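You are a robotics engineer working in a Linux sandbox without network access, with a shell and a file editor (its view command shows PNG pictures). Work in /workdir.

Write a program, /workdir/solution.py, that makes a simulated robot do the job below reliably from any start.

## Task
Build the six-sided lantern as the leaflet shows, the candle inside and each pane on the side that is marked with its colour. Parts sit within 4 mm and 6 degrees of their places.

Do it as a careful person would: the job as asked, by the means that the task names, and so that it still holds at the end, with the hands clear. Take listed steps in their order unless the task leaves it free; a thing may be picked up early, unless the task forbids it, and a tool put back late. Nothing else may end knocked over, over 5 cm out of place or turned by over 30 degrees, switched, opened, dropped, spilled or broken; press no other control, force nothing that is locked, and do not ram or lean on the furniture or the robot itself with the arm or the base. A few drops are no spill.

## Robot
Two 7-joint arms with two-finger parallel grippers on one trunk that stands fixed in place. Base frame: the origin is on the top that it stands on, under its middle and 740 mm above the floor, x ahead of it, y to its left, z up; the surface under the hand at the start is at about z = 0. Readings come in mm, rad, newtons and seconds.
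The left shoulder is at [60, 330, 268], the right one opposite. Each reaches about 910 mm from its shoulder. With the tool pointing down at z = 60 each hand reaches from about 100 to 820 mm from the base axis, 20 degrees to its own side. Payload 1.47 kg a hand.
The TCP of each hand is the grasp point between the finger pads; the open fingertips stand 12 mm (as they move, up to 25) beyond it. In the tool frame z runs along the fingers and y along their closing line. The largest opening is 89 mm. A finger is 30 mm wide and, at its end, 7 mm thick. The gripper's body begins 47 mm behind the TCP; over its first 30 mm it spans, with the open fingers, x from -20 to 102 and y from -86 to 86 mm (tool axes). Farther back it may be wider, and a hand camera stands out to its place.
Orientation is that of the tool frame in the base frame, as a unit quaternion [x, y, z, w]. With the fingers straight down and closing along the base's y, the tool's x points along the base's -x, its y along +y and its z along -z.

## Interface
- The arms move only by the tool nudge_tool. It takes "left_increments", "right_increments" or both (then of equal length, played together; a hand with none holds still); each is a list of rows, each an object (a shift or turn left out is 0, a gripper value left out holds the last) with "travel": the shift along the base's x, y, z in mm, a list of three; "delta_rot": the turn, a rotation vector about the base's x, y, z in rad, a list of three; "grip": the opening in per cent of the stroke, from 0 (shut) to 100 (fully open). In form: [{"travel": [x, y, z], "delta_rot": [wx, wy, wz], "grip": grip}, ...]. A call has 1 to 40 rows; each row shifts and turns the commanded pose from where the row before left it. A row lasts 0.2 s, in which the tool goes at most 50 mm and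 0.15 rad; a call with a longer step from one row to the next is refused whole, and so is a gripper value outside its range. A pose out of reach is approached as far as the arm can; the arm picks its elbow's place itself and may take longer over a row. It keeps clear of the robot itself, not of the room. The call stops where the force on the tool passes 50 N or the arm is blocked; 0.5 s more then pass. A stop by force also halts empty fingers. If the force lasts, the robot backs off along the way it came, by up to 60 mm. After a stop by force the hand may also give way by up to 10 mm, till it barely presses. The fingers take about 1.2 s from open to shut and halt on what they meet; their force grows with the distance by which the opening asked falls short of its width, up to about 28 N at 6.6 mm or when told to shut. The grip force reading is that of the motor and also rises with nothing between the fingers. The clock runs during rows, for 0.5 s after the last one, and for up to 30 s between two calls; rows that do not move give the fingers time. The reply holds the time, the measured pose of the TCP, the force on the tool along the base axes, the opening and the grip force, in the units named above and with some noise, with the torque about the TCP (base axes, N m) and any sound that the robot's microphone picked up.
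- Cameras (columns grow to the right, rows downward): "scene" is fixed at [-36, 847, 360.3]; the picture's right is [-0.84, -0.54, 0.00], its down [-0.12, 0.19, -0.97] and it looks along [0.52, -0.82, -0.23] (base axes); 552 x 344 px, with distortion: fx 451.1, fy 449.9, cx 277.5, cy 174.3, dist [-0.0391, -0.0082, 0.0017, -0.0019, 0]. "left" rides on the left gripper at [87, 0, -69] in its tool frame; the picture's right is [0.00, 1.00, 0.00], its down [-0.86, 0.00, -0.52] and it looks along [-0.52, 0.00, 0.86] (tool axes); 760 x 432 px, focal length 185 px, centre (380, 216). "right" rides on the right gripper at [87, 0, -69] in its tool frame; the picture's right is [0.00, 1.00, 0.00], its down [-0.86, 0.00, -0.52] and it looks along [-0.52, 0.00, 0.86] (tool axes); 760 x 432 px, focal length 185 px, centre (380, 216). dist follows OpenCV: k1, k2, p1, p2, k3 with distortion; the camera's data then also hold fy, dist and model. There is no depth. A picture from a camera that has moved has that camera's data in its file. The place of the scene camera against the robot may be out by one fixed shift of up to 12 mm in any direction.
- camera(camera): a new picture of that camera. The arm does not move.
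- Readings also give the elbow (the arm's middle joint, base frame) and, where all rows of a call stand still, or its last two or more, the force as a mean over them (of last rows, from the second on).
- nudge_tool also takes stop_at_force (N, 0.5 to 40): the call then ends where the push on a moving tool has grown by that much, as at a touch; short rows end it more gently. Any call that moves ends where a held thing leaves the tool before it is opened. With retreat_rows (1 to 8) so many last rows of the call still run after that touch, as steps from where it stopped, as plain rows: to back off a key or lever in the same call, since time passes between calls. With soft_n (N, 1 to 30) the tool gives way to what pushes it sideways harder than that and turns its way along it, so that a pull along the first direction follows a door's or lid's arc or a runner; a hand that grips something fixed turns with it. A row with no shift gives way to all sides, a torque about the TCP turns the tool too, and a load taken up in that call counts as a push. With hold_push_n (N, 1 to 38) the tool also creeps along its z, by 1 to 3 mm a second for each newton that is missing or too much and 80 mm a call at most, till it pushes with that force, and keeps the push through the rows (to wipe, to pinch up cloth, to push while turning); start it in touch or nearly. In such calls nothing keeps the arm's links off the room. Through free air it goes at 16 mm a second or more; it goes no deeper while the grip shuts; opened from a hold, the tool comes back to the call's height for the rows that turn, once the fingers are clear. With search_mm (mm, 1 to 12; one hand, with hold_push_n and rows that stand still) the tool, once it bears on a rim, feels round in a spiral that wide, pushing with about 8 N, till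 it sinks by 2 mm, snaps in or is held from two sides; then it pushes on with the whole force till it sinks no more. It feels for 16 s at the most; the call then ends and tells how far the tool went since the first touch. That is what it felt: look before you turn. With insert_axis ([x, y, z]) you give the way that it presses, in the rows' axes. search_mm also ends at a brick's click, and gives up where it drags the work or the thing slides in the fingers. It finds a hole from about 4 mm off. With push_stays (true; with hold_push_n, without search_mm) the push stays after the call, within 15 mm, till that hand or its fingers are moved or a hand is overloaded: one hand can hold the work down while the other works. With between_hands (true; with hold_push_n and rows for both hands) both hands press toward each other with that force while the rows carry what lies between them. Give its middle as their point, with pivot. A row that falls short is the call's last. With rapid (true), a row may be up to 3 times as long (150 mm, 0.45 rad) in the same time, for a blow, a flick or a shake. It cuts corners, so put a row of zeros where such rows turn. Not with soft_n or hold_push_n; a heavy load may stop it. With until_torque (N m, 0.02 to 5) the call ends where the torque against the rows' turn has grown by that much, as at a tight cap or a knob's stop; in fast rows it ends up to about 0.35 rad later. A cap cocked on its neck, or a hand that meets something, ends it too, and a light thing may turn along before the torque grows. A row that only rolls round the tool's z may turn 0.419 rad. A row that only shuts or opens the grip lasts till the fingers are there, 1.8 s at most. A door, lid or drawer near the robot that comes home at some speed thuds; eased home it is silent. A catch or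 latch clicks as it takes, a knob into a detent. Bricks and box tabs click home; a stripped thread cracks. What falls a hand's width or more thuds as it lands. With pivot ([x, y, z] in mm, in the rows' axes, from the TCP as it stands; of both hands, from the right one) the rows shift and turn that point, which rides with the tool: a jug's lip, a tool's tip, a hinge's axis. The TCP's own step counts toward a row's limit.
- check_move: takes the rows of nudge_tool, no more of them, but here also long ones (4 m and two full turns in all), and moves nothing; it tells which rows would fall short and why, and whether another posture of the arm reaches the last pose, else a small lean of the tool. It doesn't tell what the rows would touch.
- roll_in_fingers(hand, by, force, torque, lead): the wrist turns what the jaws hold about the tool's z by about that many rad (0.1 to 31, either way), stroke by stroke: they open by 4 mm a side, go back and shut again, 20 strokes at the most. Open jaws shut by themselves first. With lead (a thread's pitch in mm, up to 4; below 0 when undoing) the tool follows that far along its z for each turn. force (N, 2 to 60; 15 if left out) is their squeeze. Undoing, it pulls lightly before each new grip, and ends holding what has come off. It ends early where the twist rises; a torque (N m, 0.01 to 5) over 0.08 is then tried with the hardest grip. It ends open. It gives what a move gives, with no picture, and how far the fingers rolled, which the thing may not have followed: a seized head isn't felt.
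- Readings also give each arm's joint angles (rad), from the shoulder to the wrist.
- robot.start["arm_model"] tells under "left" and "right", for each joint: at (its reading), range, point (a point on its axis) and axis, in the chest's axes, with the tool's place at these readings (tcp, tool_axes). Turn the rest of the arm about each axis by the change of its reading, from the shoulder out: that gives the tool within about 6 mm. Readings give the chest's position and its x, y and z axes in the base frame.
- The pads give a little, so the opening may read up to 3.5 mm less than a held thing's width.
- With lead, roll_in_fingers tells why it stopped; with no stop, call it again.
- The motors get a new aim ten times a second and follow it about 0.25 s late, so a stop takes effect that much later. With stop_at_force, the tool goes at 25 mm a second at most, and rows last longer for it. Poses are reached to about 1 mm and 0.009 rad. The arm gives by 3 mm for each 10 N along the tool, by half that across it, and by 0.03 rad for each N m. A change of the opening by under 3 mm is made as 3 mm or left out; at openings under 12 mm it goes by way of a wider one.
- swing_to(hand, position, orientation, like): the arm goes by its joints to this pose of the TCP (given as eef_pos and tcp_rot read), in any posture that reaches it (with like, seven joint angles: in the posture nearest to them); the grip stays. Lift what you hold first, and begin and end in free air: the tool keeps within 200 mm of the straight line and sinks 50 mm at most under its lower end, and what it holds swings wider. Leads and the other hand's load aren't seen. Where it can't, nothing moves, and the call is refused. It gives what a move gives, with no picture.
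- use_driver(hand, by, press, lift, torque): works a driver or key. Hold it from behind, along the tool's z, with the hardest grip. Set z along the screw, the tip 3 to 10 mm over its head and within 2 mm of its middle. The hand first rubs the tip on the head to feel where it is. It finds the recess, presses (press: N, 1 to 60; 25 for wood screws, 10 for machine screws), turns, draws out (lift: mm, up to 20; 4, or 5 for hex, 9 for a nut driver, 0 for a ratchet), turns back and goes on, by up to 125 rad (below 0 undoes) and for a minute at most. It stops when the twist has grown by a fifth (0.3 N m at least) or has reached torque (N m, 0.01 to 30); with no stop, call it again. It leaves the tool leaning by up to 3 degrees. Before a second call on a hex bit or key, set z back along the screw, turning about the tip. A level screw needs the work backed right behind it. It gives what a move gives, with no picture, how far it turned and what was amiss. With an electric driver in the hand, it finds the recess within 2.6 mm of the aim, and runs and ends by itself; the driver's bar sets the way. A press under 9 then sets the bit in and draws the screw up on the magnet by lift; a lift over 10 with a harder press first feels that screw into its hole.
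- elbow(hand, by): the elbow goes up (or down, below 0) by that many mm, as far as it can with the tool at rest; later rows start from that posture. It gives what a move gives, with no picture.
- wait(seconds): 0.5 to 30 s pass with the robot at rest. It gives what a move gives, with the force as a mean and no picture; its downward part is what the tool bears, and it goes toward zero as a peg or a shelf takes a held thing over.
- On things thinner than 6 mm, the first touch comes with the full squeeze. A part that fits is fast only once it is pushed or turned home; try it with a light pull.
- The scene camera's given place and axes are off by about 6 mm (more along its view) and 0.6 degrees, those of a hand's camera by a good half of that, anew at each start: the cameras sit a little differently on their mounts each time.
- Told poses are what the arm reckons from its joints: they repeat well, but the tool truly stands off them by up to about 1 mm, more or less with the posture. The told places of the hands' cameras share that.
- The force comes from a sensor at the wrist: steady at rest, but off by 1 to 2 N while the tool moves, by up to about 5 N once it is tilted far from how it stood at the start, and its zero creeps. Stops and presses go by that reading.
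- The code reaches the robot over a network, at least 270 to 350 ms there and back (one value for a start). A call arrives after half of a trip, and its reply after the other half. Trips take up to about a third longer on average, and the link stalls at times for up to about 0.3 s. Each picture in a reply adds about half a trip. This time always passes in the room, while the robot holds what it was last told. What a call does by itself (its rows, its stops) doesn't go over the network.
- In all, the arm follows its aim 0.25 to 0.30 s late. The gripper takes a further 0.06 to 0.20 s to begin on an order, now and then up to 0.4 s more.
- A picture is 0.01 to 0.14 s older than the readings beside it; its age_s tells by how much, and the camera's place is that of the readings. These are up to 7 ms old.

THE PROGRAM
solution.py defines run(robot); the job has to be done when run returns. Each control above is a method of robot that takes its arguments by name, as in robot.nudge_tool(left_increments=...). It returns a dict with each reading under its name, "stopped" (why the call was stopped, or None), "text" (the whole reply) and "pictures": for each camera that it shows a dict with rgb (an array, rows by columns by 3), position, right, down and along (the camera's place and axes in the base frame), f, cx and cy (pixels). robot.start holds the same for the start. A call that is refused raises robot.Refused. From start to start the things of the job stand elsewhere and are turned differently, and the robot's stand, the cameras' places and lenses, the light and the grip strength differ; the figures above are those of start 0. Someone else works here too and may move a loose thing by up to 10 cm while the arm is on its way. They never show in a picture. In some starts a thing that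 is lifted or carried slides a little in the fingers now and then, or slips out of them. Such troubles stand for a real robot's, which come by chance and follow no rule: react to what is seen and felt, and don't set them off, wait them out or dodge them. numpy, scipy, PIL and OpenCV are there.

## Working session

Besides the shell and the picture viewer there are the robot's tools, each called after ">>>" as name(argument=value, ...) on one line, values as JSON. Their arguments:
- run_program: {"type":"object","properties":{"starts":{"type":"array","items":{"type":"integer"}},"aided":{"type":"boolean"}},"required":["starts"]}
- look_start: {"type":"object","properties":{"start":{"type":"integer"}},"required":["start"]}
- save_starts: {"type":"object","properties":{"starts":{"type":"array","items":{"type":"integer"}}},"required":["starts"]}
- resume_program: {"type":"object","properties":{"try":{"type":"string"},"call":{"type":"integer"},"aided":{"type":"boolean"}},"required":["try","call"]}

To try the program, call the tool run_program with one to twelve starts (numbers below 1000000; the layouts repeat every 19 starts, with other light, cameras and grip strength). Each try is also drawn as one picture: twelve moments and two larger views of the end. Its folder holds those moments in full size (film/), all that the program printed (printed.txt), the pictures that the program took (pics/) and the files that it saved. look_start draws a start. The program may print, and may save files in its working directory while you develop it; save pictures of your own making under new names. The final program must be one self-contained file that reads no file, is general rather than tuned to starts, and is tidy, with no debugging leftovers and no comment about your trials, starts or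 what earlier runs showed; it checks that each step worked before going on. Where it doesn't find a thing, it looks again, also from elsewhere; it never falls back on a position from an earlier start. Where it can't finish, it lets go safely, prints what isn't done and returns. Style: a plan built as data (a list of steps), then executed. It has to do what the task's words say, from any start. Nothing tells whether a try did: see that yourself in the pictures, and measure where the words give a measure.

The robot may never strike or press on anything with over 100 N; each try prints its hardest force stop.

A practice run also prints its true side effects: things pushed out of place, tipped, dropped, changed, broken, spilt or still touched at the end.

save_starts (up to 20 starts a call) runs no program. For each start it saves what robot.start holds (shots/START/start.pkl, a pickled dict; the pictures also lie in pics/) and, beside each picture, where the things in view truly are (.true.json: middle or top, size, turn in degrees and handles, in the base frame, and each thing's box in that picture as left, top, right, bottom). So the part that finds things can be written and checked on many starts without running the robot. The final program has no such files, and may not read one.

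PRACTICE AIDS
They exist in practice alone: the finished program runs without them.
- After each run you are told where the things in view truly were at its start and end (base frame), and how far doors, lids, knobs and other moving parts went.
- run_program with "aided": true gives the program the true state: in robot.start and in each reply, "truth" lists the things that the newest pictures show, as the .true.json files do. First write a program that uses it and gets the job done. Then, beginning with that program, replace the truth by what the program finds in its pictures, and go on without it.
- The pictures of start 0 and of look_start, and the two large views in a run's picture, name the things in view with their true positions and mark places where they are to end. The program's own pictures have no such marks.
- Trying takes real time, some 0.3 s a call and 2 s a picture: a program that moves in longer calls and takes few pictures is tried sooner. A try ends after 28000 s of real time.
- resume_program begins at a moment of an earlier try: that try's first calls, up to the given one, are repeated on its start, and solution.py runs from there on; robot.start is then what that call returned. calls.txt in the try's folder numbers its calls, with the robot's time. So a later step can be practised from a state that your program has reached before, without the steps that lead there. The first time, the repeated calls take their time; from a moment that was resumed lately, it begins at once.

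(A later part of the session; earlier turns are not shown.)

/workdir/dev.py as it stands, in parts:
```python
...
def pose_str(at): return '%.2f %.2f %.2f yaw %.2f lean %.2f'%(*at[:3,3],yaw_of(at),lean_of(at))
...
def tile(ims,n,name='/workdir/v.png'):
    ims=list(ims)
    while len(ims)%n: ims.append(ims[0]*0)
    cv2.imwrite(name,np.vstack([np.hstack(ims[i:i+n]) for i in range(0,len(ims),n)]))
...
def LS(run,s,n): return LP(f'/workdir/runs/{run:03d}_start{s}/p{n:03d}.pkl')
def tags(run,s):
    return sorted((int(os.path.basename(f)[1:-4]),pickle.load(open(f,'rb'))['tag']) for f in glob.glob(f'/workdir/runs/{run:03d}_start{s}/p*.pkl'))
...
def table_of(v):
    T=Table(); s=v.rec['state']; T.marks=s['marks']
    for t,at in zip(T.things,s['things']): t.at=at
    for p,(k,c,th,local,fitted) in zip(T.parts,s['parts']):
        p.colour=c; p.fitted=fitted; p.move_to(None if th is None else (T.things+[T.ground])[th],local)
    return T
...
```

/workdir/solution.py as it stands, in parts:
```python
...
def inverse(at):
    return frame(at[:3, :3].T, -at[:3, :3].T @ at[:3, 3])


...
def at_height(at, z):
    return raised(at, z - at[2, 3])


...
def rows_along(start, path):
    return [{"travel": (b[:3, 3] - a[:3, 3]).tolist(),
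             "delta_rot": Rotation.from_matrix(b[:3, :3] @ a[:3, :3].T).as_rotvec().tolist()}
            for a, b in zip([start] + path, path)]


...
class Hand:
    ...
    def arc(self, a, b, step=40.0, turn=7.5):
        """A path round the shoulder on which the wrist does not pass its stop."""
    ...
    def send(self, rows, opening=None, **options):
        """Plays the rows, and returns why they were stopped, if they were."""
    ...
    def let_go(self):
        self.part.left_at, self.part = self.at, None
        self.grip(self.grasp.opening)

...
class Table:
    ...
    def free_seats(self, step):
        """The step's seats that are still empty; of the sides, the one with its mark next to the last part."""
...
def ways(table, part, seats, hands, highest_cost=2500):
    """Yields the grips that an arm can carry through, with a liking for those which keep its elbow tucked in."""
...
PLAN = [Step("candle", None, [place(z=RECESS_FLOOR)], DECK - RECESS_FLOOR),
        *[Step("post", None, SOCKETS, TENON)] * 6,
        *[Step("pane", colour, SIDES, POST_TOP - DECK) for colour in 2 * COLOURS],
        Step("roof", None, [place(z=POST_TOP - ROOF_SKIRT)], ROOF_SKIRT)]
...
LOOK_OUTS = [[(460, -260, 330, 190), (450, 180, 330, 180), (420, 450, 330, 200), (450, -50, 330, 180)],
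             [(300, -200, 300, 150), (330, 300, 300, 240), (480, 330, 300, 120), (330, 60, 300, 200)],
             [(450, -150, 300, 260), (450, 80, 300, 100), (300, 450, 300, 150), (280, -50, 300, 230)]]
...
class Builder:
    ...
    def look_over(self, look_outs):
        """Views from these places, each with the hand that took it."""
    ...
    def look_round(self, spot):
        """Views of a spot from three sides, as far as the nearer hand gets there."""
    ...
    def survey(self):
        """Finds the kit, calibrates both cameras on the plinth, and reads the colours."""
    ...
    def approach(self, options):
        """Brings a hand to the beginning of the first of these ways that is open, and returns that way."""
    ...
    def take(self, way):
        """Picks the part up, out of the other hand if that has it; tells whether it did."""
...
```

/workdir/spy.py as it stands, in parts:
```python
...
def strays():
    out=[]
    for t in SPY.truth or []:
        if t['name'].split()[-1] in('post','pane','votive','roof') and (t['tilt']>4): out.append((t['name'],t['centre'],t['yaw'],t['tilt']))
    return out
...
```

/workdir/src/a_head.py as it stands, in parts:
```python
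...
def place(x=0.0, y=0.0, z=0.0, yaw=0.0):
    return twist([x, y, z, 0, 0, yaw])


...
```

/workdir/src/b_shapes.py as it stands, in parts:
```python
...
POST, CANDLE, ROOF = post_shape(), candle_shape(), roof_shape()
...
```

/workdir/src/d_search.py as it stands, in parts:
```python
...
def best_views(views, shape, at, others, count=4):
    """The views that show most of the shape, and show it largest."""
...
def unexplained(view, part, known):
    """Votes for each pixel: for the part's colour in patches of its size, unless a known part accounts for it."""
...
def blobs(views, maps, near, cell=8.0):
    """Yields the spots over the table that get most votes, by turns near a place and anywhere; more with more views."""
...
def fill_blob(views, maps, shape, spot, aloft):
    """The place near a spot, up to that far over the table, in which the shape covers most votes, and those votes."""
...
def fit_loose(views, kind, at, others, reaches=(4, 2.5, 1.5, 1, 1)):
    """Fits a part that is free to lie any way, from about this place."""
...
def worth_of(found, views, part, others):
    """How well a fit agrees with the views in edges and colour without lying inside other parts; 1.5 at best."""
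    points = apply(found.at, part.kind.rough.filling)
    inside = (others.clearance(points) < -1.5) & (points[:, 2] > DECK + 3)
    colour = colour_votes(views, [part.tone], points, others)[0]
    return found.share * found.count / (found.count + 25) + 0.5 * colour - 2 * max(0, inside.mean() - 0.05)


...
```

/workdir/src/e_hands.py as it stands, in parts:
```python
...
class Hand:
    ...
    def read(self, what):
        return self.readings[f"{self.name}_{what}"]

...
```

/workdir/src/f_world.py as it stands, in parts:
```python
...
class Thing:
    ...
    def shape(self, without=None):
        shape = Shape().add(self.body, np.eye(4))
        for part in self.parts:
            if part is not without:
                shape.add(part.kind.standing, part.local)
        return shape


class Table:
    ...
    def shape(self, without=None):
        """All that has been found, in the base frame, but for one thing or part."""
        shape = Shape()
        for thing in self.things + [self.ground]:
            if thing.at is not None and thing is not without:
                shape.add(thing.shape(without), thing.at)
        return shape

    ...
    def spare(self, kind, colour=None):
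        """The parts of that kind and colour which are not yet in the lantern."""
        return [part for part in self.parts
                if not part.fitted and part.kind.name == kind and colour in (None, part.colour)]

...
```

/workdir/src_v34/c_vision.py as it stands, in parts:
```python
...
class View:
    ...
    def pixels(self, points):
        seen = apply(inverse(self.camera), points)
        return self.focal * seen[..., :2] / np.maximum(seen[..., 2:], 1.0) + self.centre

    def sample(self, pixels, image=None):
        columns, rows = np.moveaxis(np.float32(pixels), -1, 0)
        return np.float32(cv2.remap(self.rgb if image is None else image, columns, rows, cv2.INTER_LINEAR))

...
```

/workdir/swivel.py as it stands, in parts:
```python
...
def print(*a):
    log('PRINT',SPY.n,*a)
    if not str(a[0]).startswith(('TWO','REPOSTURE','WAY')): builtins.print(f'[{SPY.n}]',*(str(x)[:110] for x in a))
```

View /workdir/v.png

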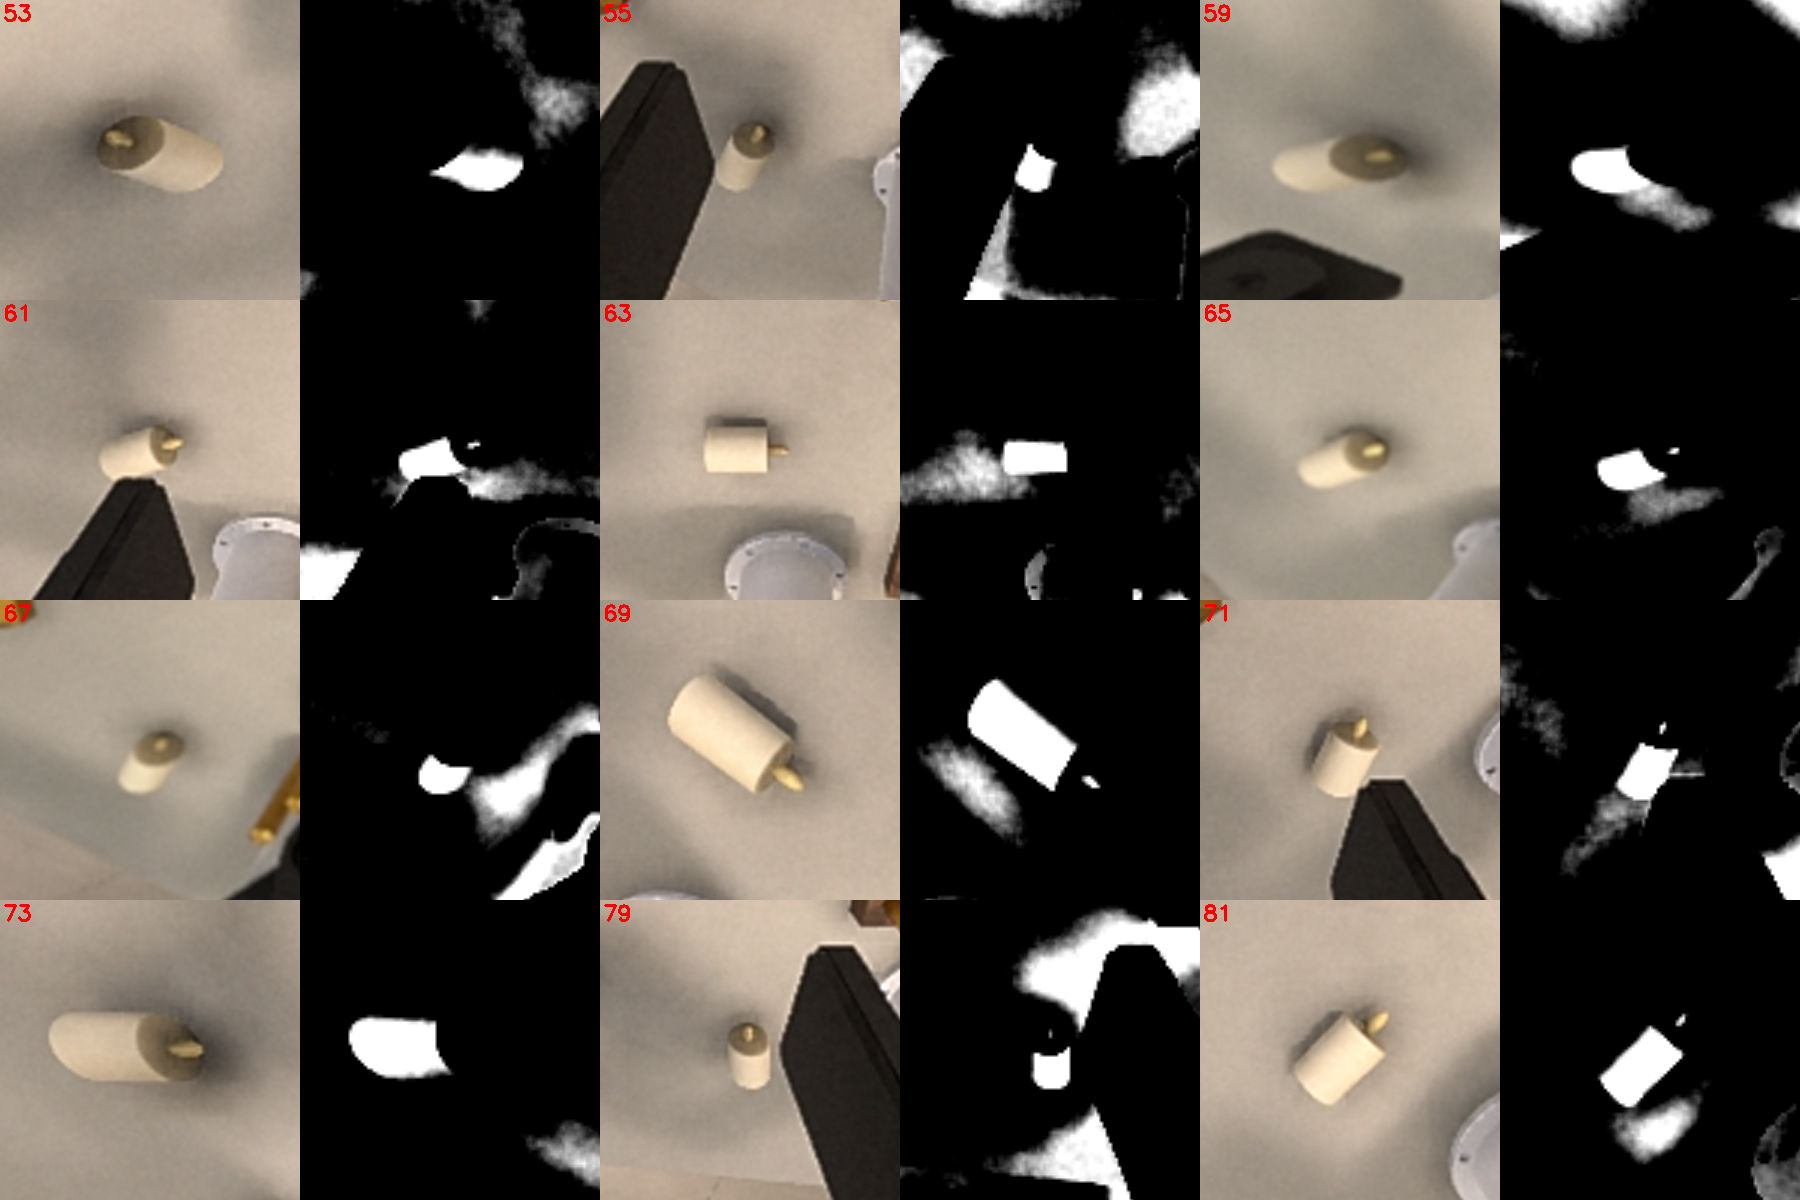

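```bash
cd /workdir && cat > t101.py <<'EOF'
exec(open('dev.py').read())
tg=[(n,t) for n,t in tags(63,127) if 49<n<=83]
V=[LS(63,127,n) for n,t in tg]
T=table_of(V[-1]); part=T.spare('candle')[0]; part.left_at=place(367,56,280)
c=np.array([214,418,19.])
for k in (7,11,15):
    views=V[:k]; known=[o for o in T.parts if o.thing and o is not part]
    maps=[unexplained(v,part,known) for v in views]
    print(k,[tuple(s.astype(int).tolist()) for s in blobs(views,maps,part.left_at)])
    print('  votes at true',[round(float(v.sample(v.pixels((c+[0,0,10])[None,None]),m)[0,0]),2) for v,m in zip(views,maps)])
    at,votes=fill_blob(views,maps,CANDLE,c,2); others=T.shape(without=part); best=best_views(views,CANDLE,at,others); f=fit_loose(best,part.kind,at,others)
    print('  ',pose_str(at),votes,pose_str(f.at),f.share,f.count,worth_of(f,best,part,others))
ims=[cv2.resize(np.hstack([v.rgb[...,::-1],cv2.cvtColor(np.uint8(np.clip(128+100*m,0,255)),cv2.COLOR_GRAY2BGR)]),None,fx=.6,fy=.6) for v,m in list(zip(V,maps))[:8]]
tile(ims,2)
EOF
python3 t101.py; ls -la stray*.pkl; grep -l strayset *.py
```

```text
7 [(520, 80, 60), (112, 184, 116), (504, -8, 36), (568, -208, 100), (432, -48, 4), (88, 136, 60), (496, 88, 12), (88, 192, 68), (536, 72, 4), (40, 80, 4)]
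  votes at true [1.28, 0.79, 0.0, -0.71, 0.0, 1.29, 1.3]
   213.20 451.90 16.08 yaw 13.51 lean 69.31 6749.8605772565725 225.70 456.72 10.22 yaw 11.13 lean 71.68 0.27364864864864863 296 0.47887823598407137
11 [(504, -8, 36), (40, 80, 4), (504, 80, 36), (88, 136, 60), (472, -72, 116), (120, 184, 116), (432, -48, 4), (40, 128, 4), (528, 64, 76), (208, 440, 28), (488, 112, 4), (40, 120, 60), (496, -48, 4), (512, -120, 36)]
  votes at true [1.28, 0.79, 0.0, -0.71, 0.0, 1.29, 1.3, -0.72, 1.26, 1.29, 1.29]
   207.43 417.68 55.52 yaw -110.71 lean 34.02 15632.317447431677 209.19 450.68 -2.54 yaw -109.93 lean 31.10 0.3619047619047619 315 0.6454696557101081
15 [(504, -8, 36), (112, 184, 100), (504, 80, 36), (112, 136, 68), (472, -72, 116), (208, 440, 28), (424, -48, 4), (40, 224, 4), (496, -48, 12), (72, 144, 44), (528, 64, 76), (88, 192, 52), (528, 8, 76), (40, 144, 4), (488, 24, 4), (512, -120, 36), (512, -32, 84), (40, 184, 4)]
  votes at true [1.28, 0.79, 0.0, -0.71, 0.0, 1.29, 1.3, -0.72, 1.26, 1.29, 1.29, 0.0, 1.26, 1.28, 0.0]
   186.75 452.30 15.60 yaw 74.69 lean 71.05 18850.070287627223 206.70 443.53 21.09 yaw 79.84 lean 60.38 0.5980707395498392 311 0.9047522502286094
-rw-r--r-- 1 agent agent  9839 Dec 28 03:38 strays.pkl
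-rw-r--r-- 1 agent agent 13857 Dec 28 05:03 strayset.pkl
mkset.py
t39.py
```

View /workdir/v.png

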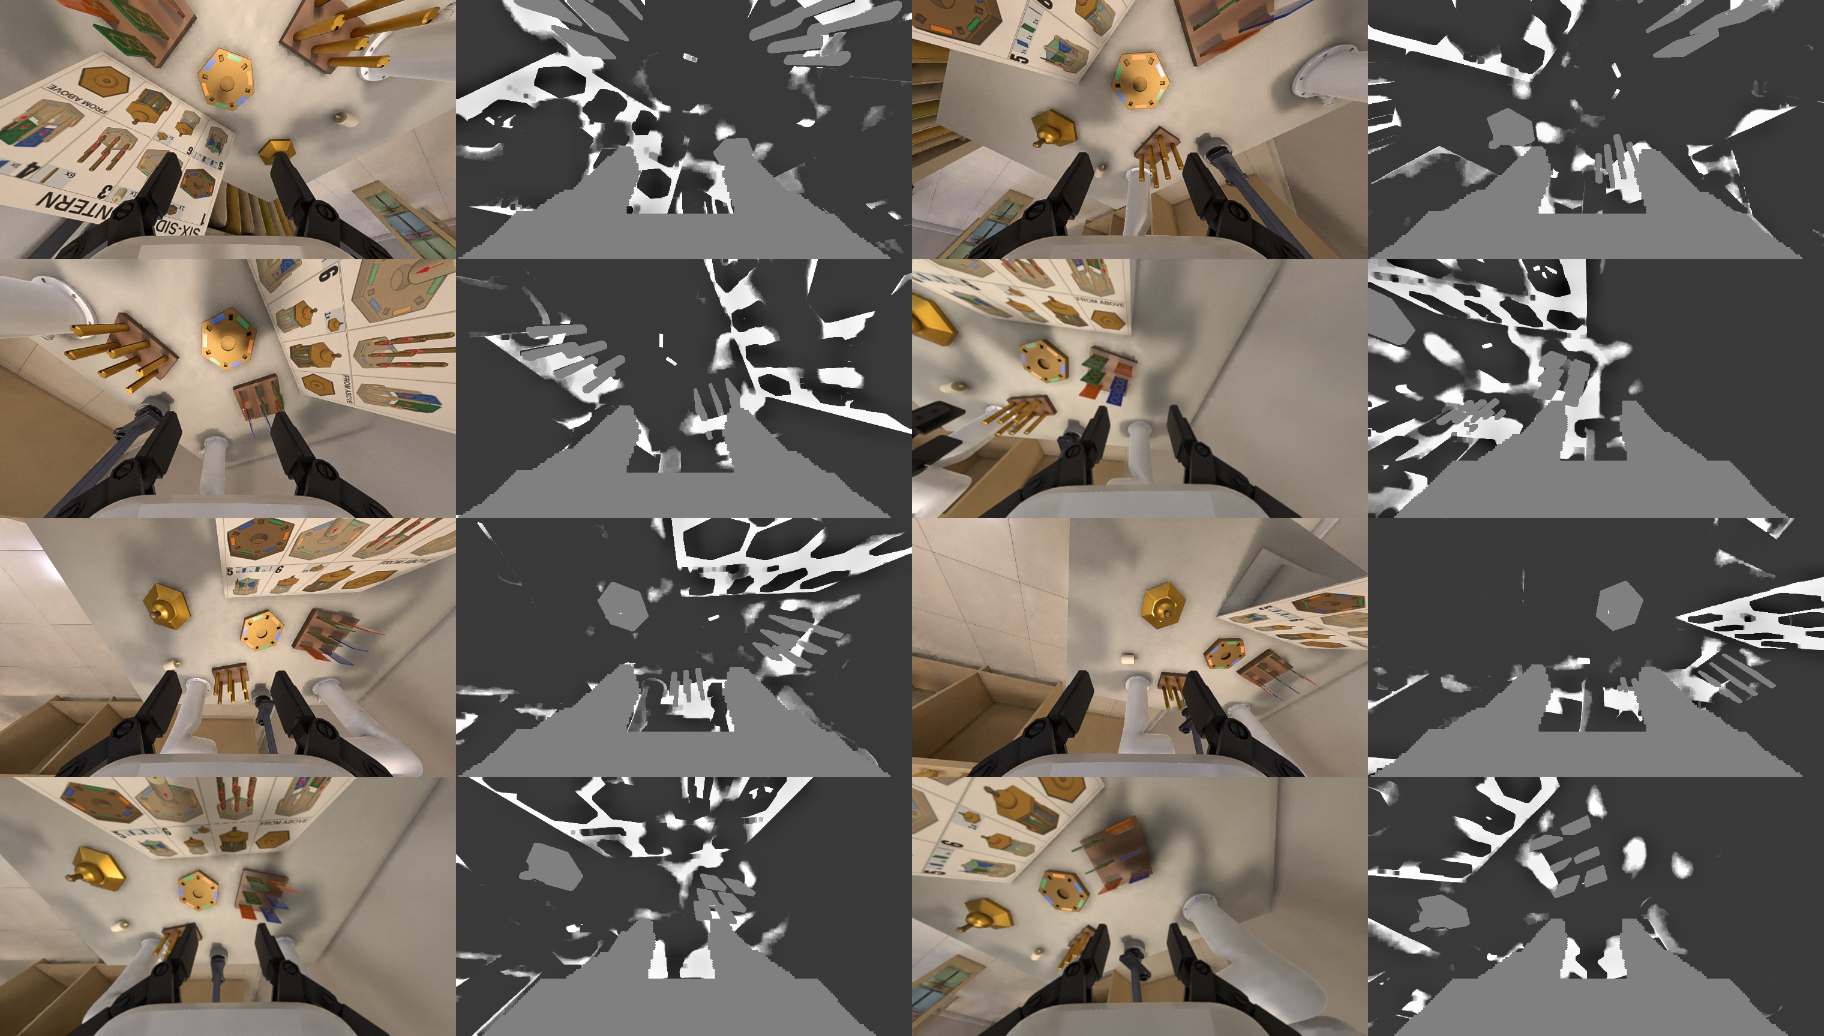

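```bash
cd /workdir && cat mkset.py t39.py; cat drop.py | head -60; grep -l "FOUND" runs/*/log.txt | wc -l; grep -h "candle: " runs/*/log.txt | cut -c1-100 | sort | uniq -c | sort -rn | head -40
```

```text
# collects look_for sequences that ended with a stray into strayset.pkl
exec(open('dev.py').read())
import re
KEY=dict(post='post',pane='pane',candle='votive',roof='roof'); MID=dict(post=62,pane=54,candle=34,roof=51)
OUT=[]
exec(open('t25.py').read().split("if __name__")[0].split('\n',1)[1]) if 0 else None
def num(f): return int(re.findall(r'p(\d+).pkl',f)[0])
for d in sorted(x for a in sys.argv[1:] for x in glob.glob(f'runs/{a}_start*')):
    F=sorted(glob.glob(d+'/p*.pkl'),key=num); R=[pickle.load(open(f,'rb')) for f in F]; groups=[]; last=''
    for f,r in zip(F,R):
        t=r['tag']
        if 'look_for' in t and ('look_round' in t or 'look_over' in t):
            if 'look_round' in t and 'look_round' not in last or 'look_for' not in last: groups.append([])
            groups[-1].append((f,r))
        last=t
    seen=set()
    for g in groups:
        if len(g)<4: continue
        st=g[-1][1]['state']; lost=[i for i,p in enumerate(st['parts']) if p[2] is None]
        if len(lost)!=1: continue
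        i=lost[0]; k=st['parts'][i][0]; T=table_of(LP(g[-1][0]))
        known=[apply(p.at,[0,0,MID[k]]) for p in T.parts if p.thing and p.kind.name==k]
        tr={tuple(t['centre']):t for f,r in g for t in r['truth'] or [] if t['name'].endswith(KEY[k]) and min([np.linalg.norm(c-t['centre']) for c in known],default=99)>7}
        if len(tr)!=1: print(g[0][0],k,'truth?',list(tr)); continue
        t=list(tr.values())[0]
        if tuple(t['centre']) in seen: continue
        seen.add(tuple(t['centre'])); OUT.append(([f for f,r in g][:7],g[-1][0],i,t))
print(len(OUT)); pickle.dump(OUT,open('strayset.pkl','wb'))
exec(open('t25.py').read().split("if len(sys.argv)>1 and sys.argv[1]=='tones'")[0])
import time
from multiprocessing import Pool
MID=dict(post=62,pane=54,candle=34,roof=51)
if not os.path.exists('set23.pkl'):
    pickle.dump([(F,F[0],i,t) for d,k,c,i,F,t in cases() if t],open('set23.pkl','wb'))
S=pickle.load(open('set23.pkl','rb'))+pickle.load(open('strayset.pkl','rb'))
OLD=pickle.load(open('strays.pkl','rb'))
def one(n):
    F,fs,i,t=S[n]; V=[LP(f) for f in F]; T=table_of(LP(fs)); part=T.parts[i]; k=part.kind.name; t0=time.time()
    for f,j,at,err in OLD:
        if f.split('/')[1]==fs.split('/')[1] and f<fs and err<8 and j!=i: T.parts[j].move_to(T.ground,at)
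    part.move_to(None); part.left_at=V[0].tool
    if not T.find_stray(V,part,[part.home],1.0): return n,None,f'{n} {fs[5:]} {k} {t["centre"]} {t["tilt"]} NONE',None
    w=worth_of(fit(part.views,part.kind.rough,part.at,T.shape(without=part),np.ones(6),reaches=(1,)),part.views,part,T.shape(without=part)); at=part.at; err=np.linalg.norm(apply(at,[0,0,MID[k]])-t['centre']); tilt=np.degrees(np.arccos(np.clip(at[2,2],-1,1)))
    dt=abs(tilt-t['tilt']) if k!='pane' else abs(lean_of(at)-min(t['tilt'],180-t['tilt']))
    dy=abs(wrap(yaw_of(at)-t['yaw'],180)) if k=='pane' else 0
    v=part.views[0]; im=crop(v,draw(v,[(part.kind.rough,at)],T.shape(without=part),3),apply(at,[0,0,MID[k]]),3,(300,300)); cv2.putText(im,str(n),(3,16),0,.6,(0,0,255),2)
    return n,(err,dt,dy,w),f'{n} w{w:.2f} {fs[5:]} {k} {t["centre"]} {t["tilt"]} err {err:.1f} dt {dt:.1f} dy {dy:.1f} {time.time()-t0:.0f}s',im
if __name__=='__main__':
    with Pool(2) as P: R=P.map(one,[int(a) for a in sys.argv[1:]] or range(len(S)),1)
    bad=[r for r in R if r[1] is None or r[1][0]>4.5 or r[1][1]>5 or r[1][2]>5 or len(sys.argv)>1]
    for r in bad: print(r[2])
    print(np.sort([r[1][3] for r in R if r[1]])[:12].round(2))
    print(len(R),'bad',len(bad),'median',np.median([r[1] for r in R if r[1]],0))
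    if any(r[3] is not None for r in bad): tile([r[3] for r in bad if r[3] is not None],5)

def run0(robot):
    B=Builder(robot); B.survey(); T=B.table
    rng=np.random.default_rng(int(abs(T.plinth.at[0,3])*1000))
    def around(hand,spot,tag):
        for wrist in (100,0,-100):
            h=hand.polar(place(*spot[:2]))[1]+180-hand.side*wrist
            g=tool_at(np.r_[spot[:2],0]+30*place(yaw=h)[:3,0],h,280)
            try:
                if wrist==100: B.bring(hand,[g])
                else: hand.travel(g)
            except Trouble as t: print(t); continue
            hand.look()
    steps=[PLAN[1],PLAN[7],PLAN[8],PLAN[9],PLAN[1],PLAN[0],PLAN[-1]]
    T.parts[0].fitted=False
    for step in steps:
        try:
            fs=T.free_seats
            T.free_seats=lambda st:[Seat(T.plinth,at,st.depth) for at in st.seats]
            way=B.choose(step); h=way.hand; B.take(way)
            end=at_height(way.path[-1],280); u=rng.uniform(-0.1,1.0)
            path=h.arc(h.at,end); n=max(1,int(u*len(path)))
            rows=rows_along(h.at,path); k=max(0,n-2)
            rows=rows[:k]+[dict(r,grip=min(100,(way.part.kind.width+14)/0.89)) for r in rows[k:k+4]]
            h.send(rows); h.part=None; h.grip(way.part.kind.opening); robot.wait(seconds=2)
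            log('DROP',SPY.n,step.kind,step.colour,T.parts.index(way.part),h.at[:3,3].round())
            around(h,h.at[:3,3],'a')
            B.look_over(LOOK_OUTS[0])
            print('DROPPED',step.kind,step.colour,strays())
        except Trouble as t: print('trouble',t)
49
      1 PRINT 90 candle: the left arm did not get there (out of reach)
      1 PRINT 75 candle: the fingers did not get hold of it
      1 PRINT 73 candle: the fingers did not get hold of it
      1 PRINT 72 candle: the left arm did not get there (out of reach)
      1 PRINT 65 candle: INJECTED DROP u 0.10
      1 PRINT 62 candle: INJECTED DROP u 0.84
      1 PRINT 54 candle: the left arm did not get there (out of reach)
      1 PRINT 49 candle: INJECTED DROP u 1.08
      1 PRINT 49 candle: INJECTED DROP u 0.76
      1 PRINT 49 candle: INJECTED DROP u 0.09
      1 PRINT 48 candle: the right arm did not get there (stopped in row 14 (right hand): the arm was blocke
      1 PRINT 48 candle: INJECTED DROP u 0.57
      1 PRINT 47 candle: INJECTED DROP u 0.63
      1 PRINT 45 candle: INJECTED DROP u 0.02
      1 PRINT 45 candle: INJECTED DROP u -0.11
      1 PRINT 44 candle: INJECTED DROP u 0.48
      1 PRINT 43 candle: the right arm did not get there (stopped in row 13 (right hand): the arm was blocke
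      1 PRINT 43 candle: INJECTED DROP u 0.41
      1 PRINT 43 candle: INJECTED DROP u 0.35
      1 PRINT 43 candle: INJECTED DROP u 0.21
      1 PRINT 42 candle: INJECTED DROP u 1.05
      1 PRINT 36 candle: the left arm did not get there (out of reach)
      1 PRINT 348 candle: the fingers did not get hold of it
      1 PRINT 291 candle: the fingers did not get hold of it
      1 PRINT 288 candle: the left arm did not get there (out of reach)
      1 PRINT 270 candle: the left arm did not get there (out of reach)
      1 PRINT 252 candle: the left arm did not get there (out of reach)
      1 PRINT 242 candle: the fingers did not get hold of it
      1 PRINT 234 candle: the left arm did not get there (out of reach)
      1 PRINT 216 candle: the left arm did not get there (out of reach)
      1 PRINT 198 candle: the left arm did not get there (out of reach)
      1 PRINT 184 candle: the fingers did not get hold of it
      1 PRINT 180 candle: the left arm did not get there (out of reach)
      1 PRINT 162 candle: the left arm did not get there (out of reach)
      1 PRINT 144 candle: the left arm did not get there (out of reach)
      1 PRINT 134 candle: the fingers did not get hold of it
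      1 PRINT 126 candle: the left arm did not get there (out of reach)
      1 PRINT 108 candle: the left arm did not get there (out of reach)
      1 PRINT 101 candle: the candle is out of sight
```

```bash
cd /workdir && cat > cdrop.py <<'EOF'

# ======== data collection: drop the candle on its way, then take the search pictures
def run0(robot):
    B=Builder(robot); B.survey(); T=B.table; part=T.spare('candle')[0]; seats=T.free_seats(PLAN[0])
    rng=np.random.default_rng(int(abs(T.plinth.at[0,3])*1000))
    for _ in range(4):
        try:
            way=B.approach(ways(T,part,seats,B.hands))
            if B.take(way): break
        except Trouble as t: print(t); return
    hand,seat=way.hand,way.seat
    end=at_height(seat.thing.at@seat.local@inverse(hand.held),280)
    path=hand.arc(hand.at,end); u=rng.uniform(0.1,1.1); k=max(0,int(min(u,1)*len(path))-2)
    rows=rows_along(hand.at,path)
    hand.send(rows[:k]+[dict(r,grip=min(100,(hand.grasp.width+14)/0.89)) for r in rows[k:k+4]])
    hand.let_go()
    def look_for():
        B.look_round(part.left_at); B.look_over(LOOK_OUTS[0]); B.look_over(LOOK_OUTS[1])
    look_for()
    print('DROPPED',strays())
EOF
cat src/[a-y]_*.py cdrop.py spy.py > solution.py; python3 -c "import ast;ast.parse(open('solution.py').read())"
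```

```text
(no output)
```

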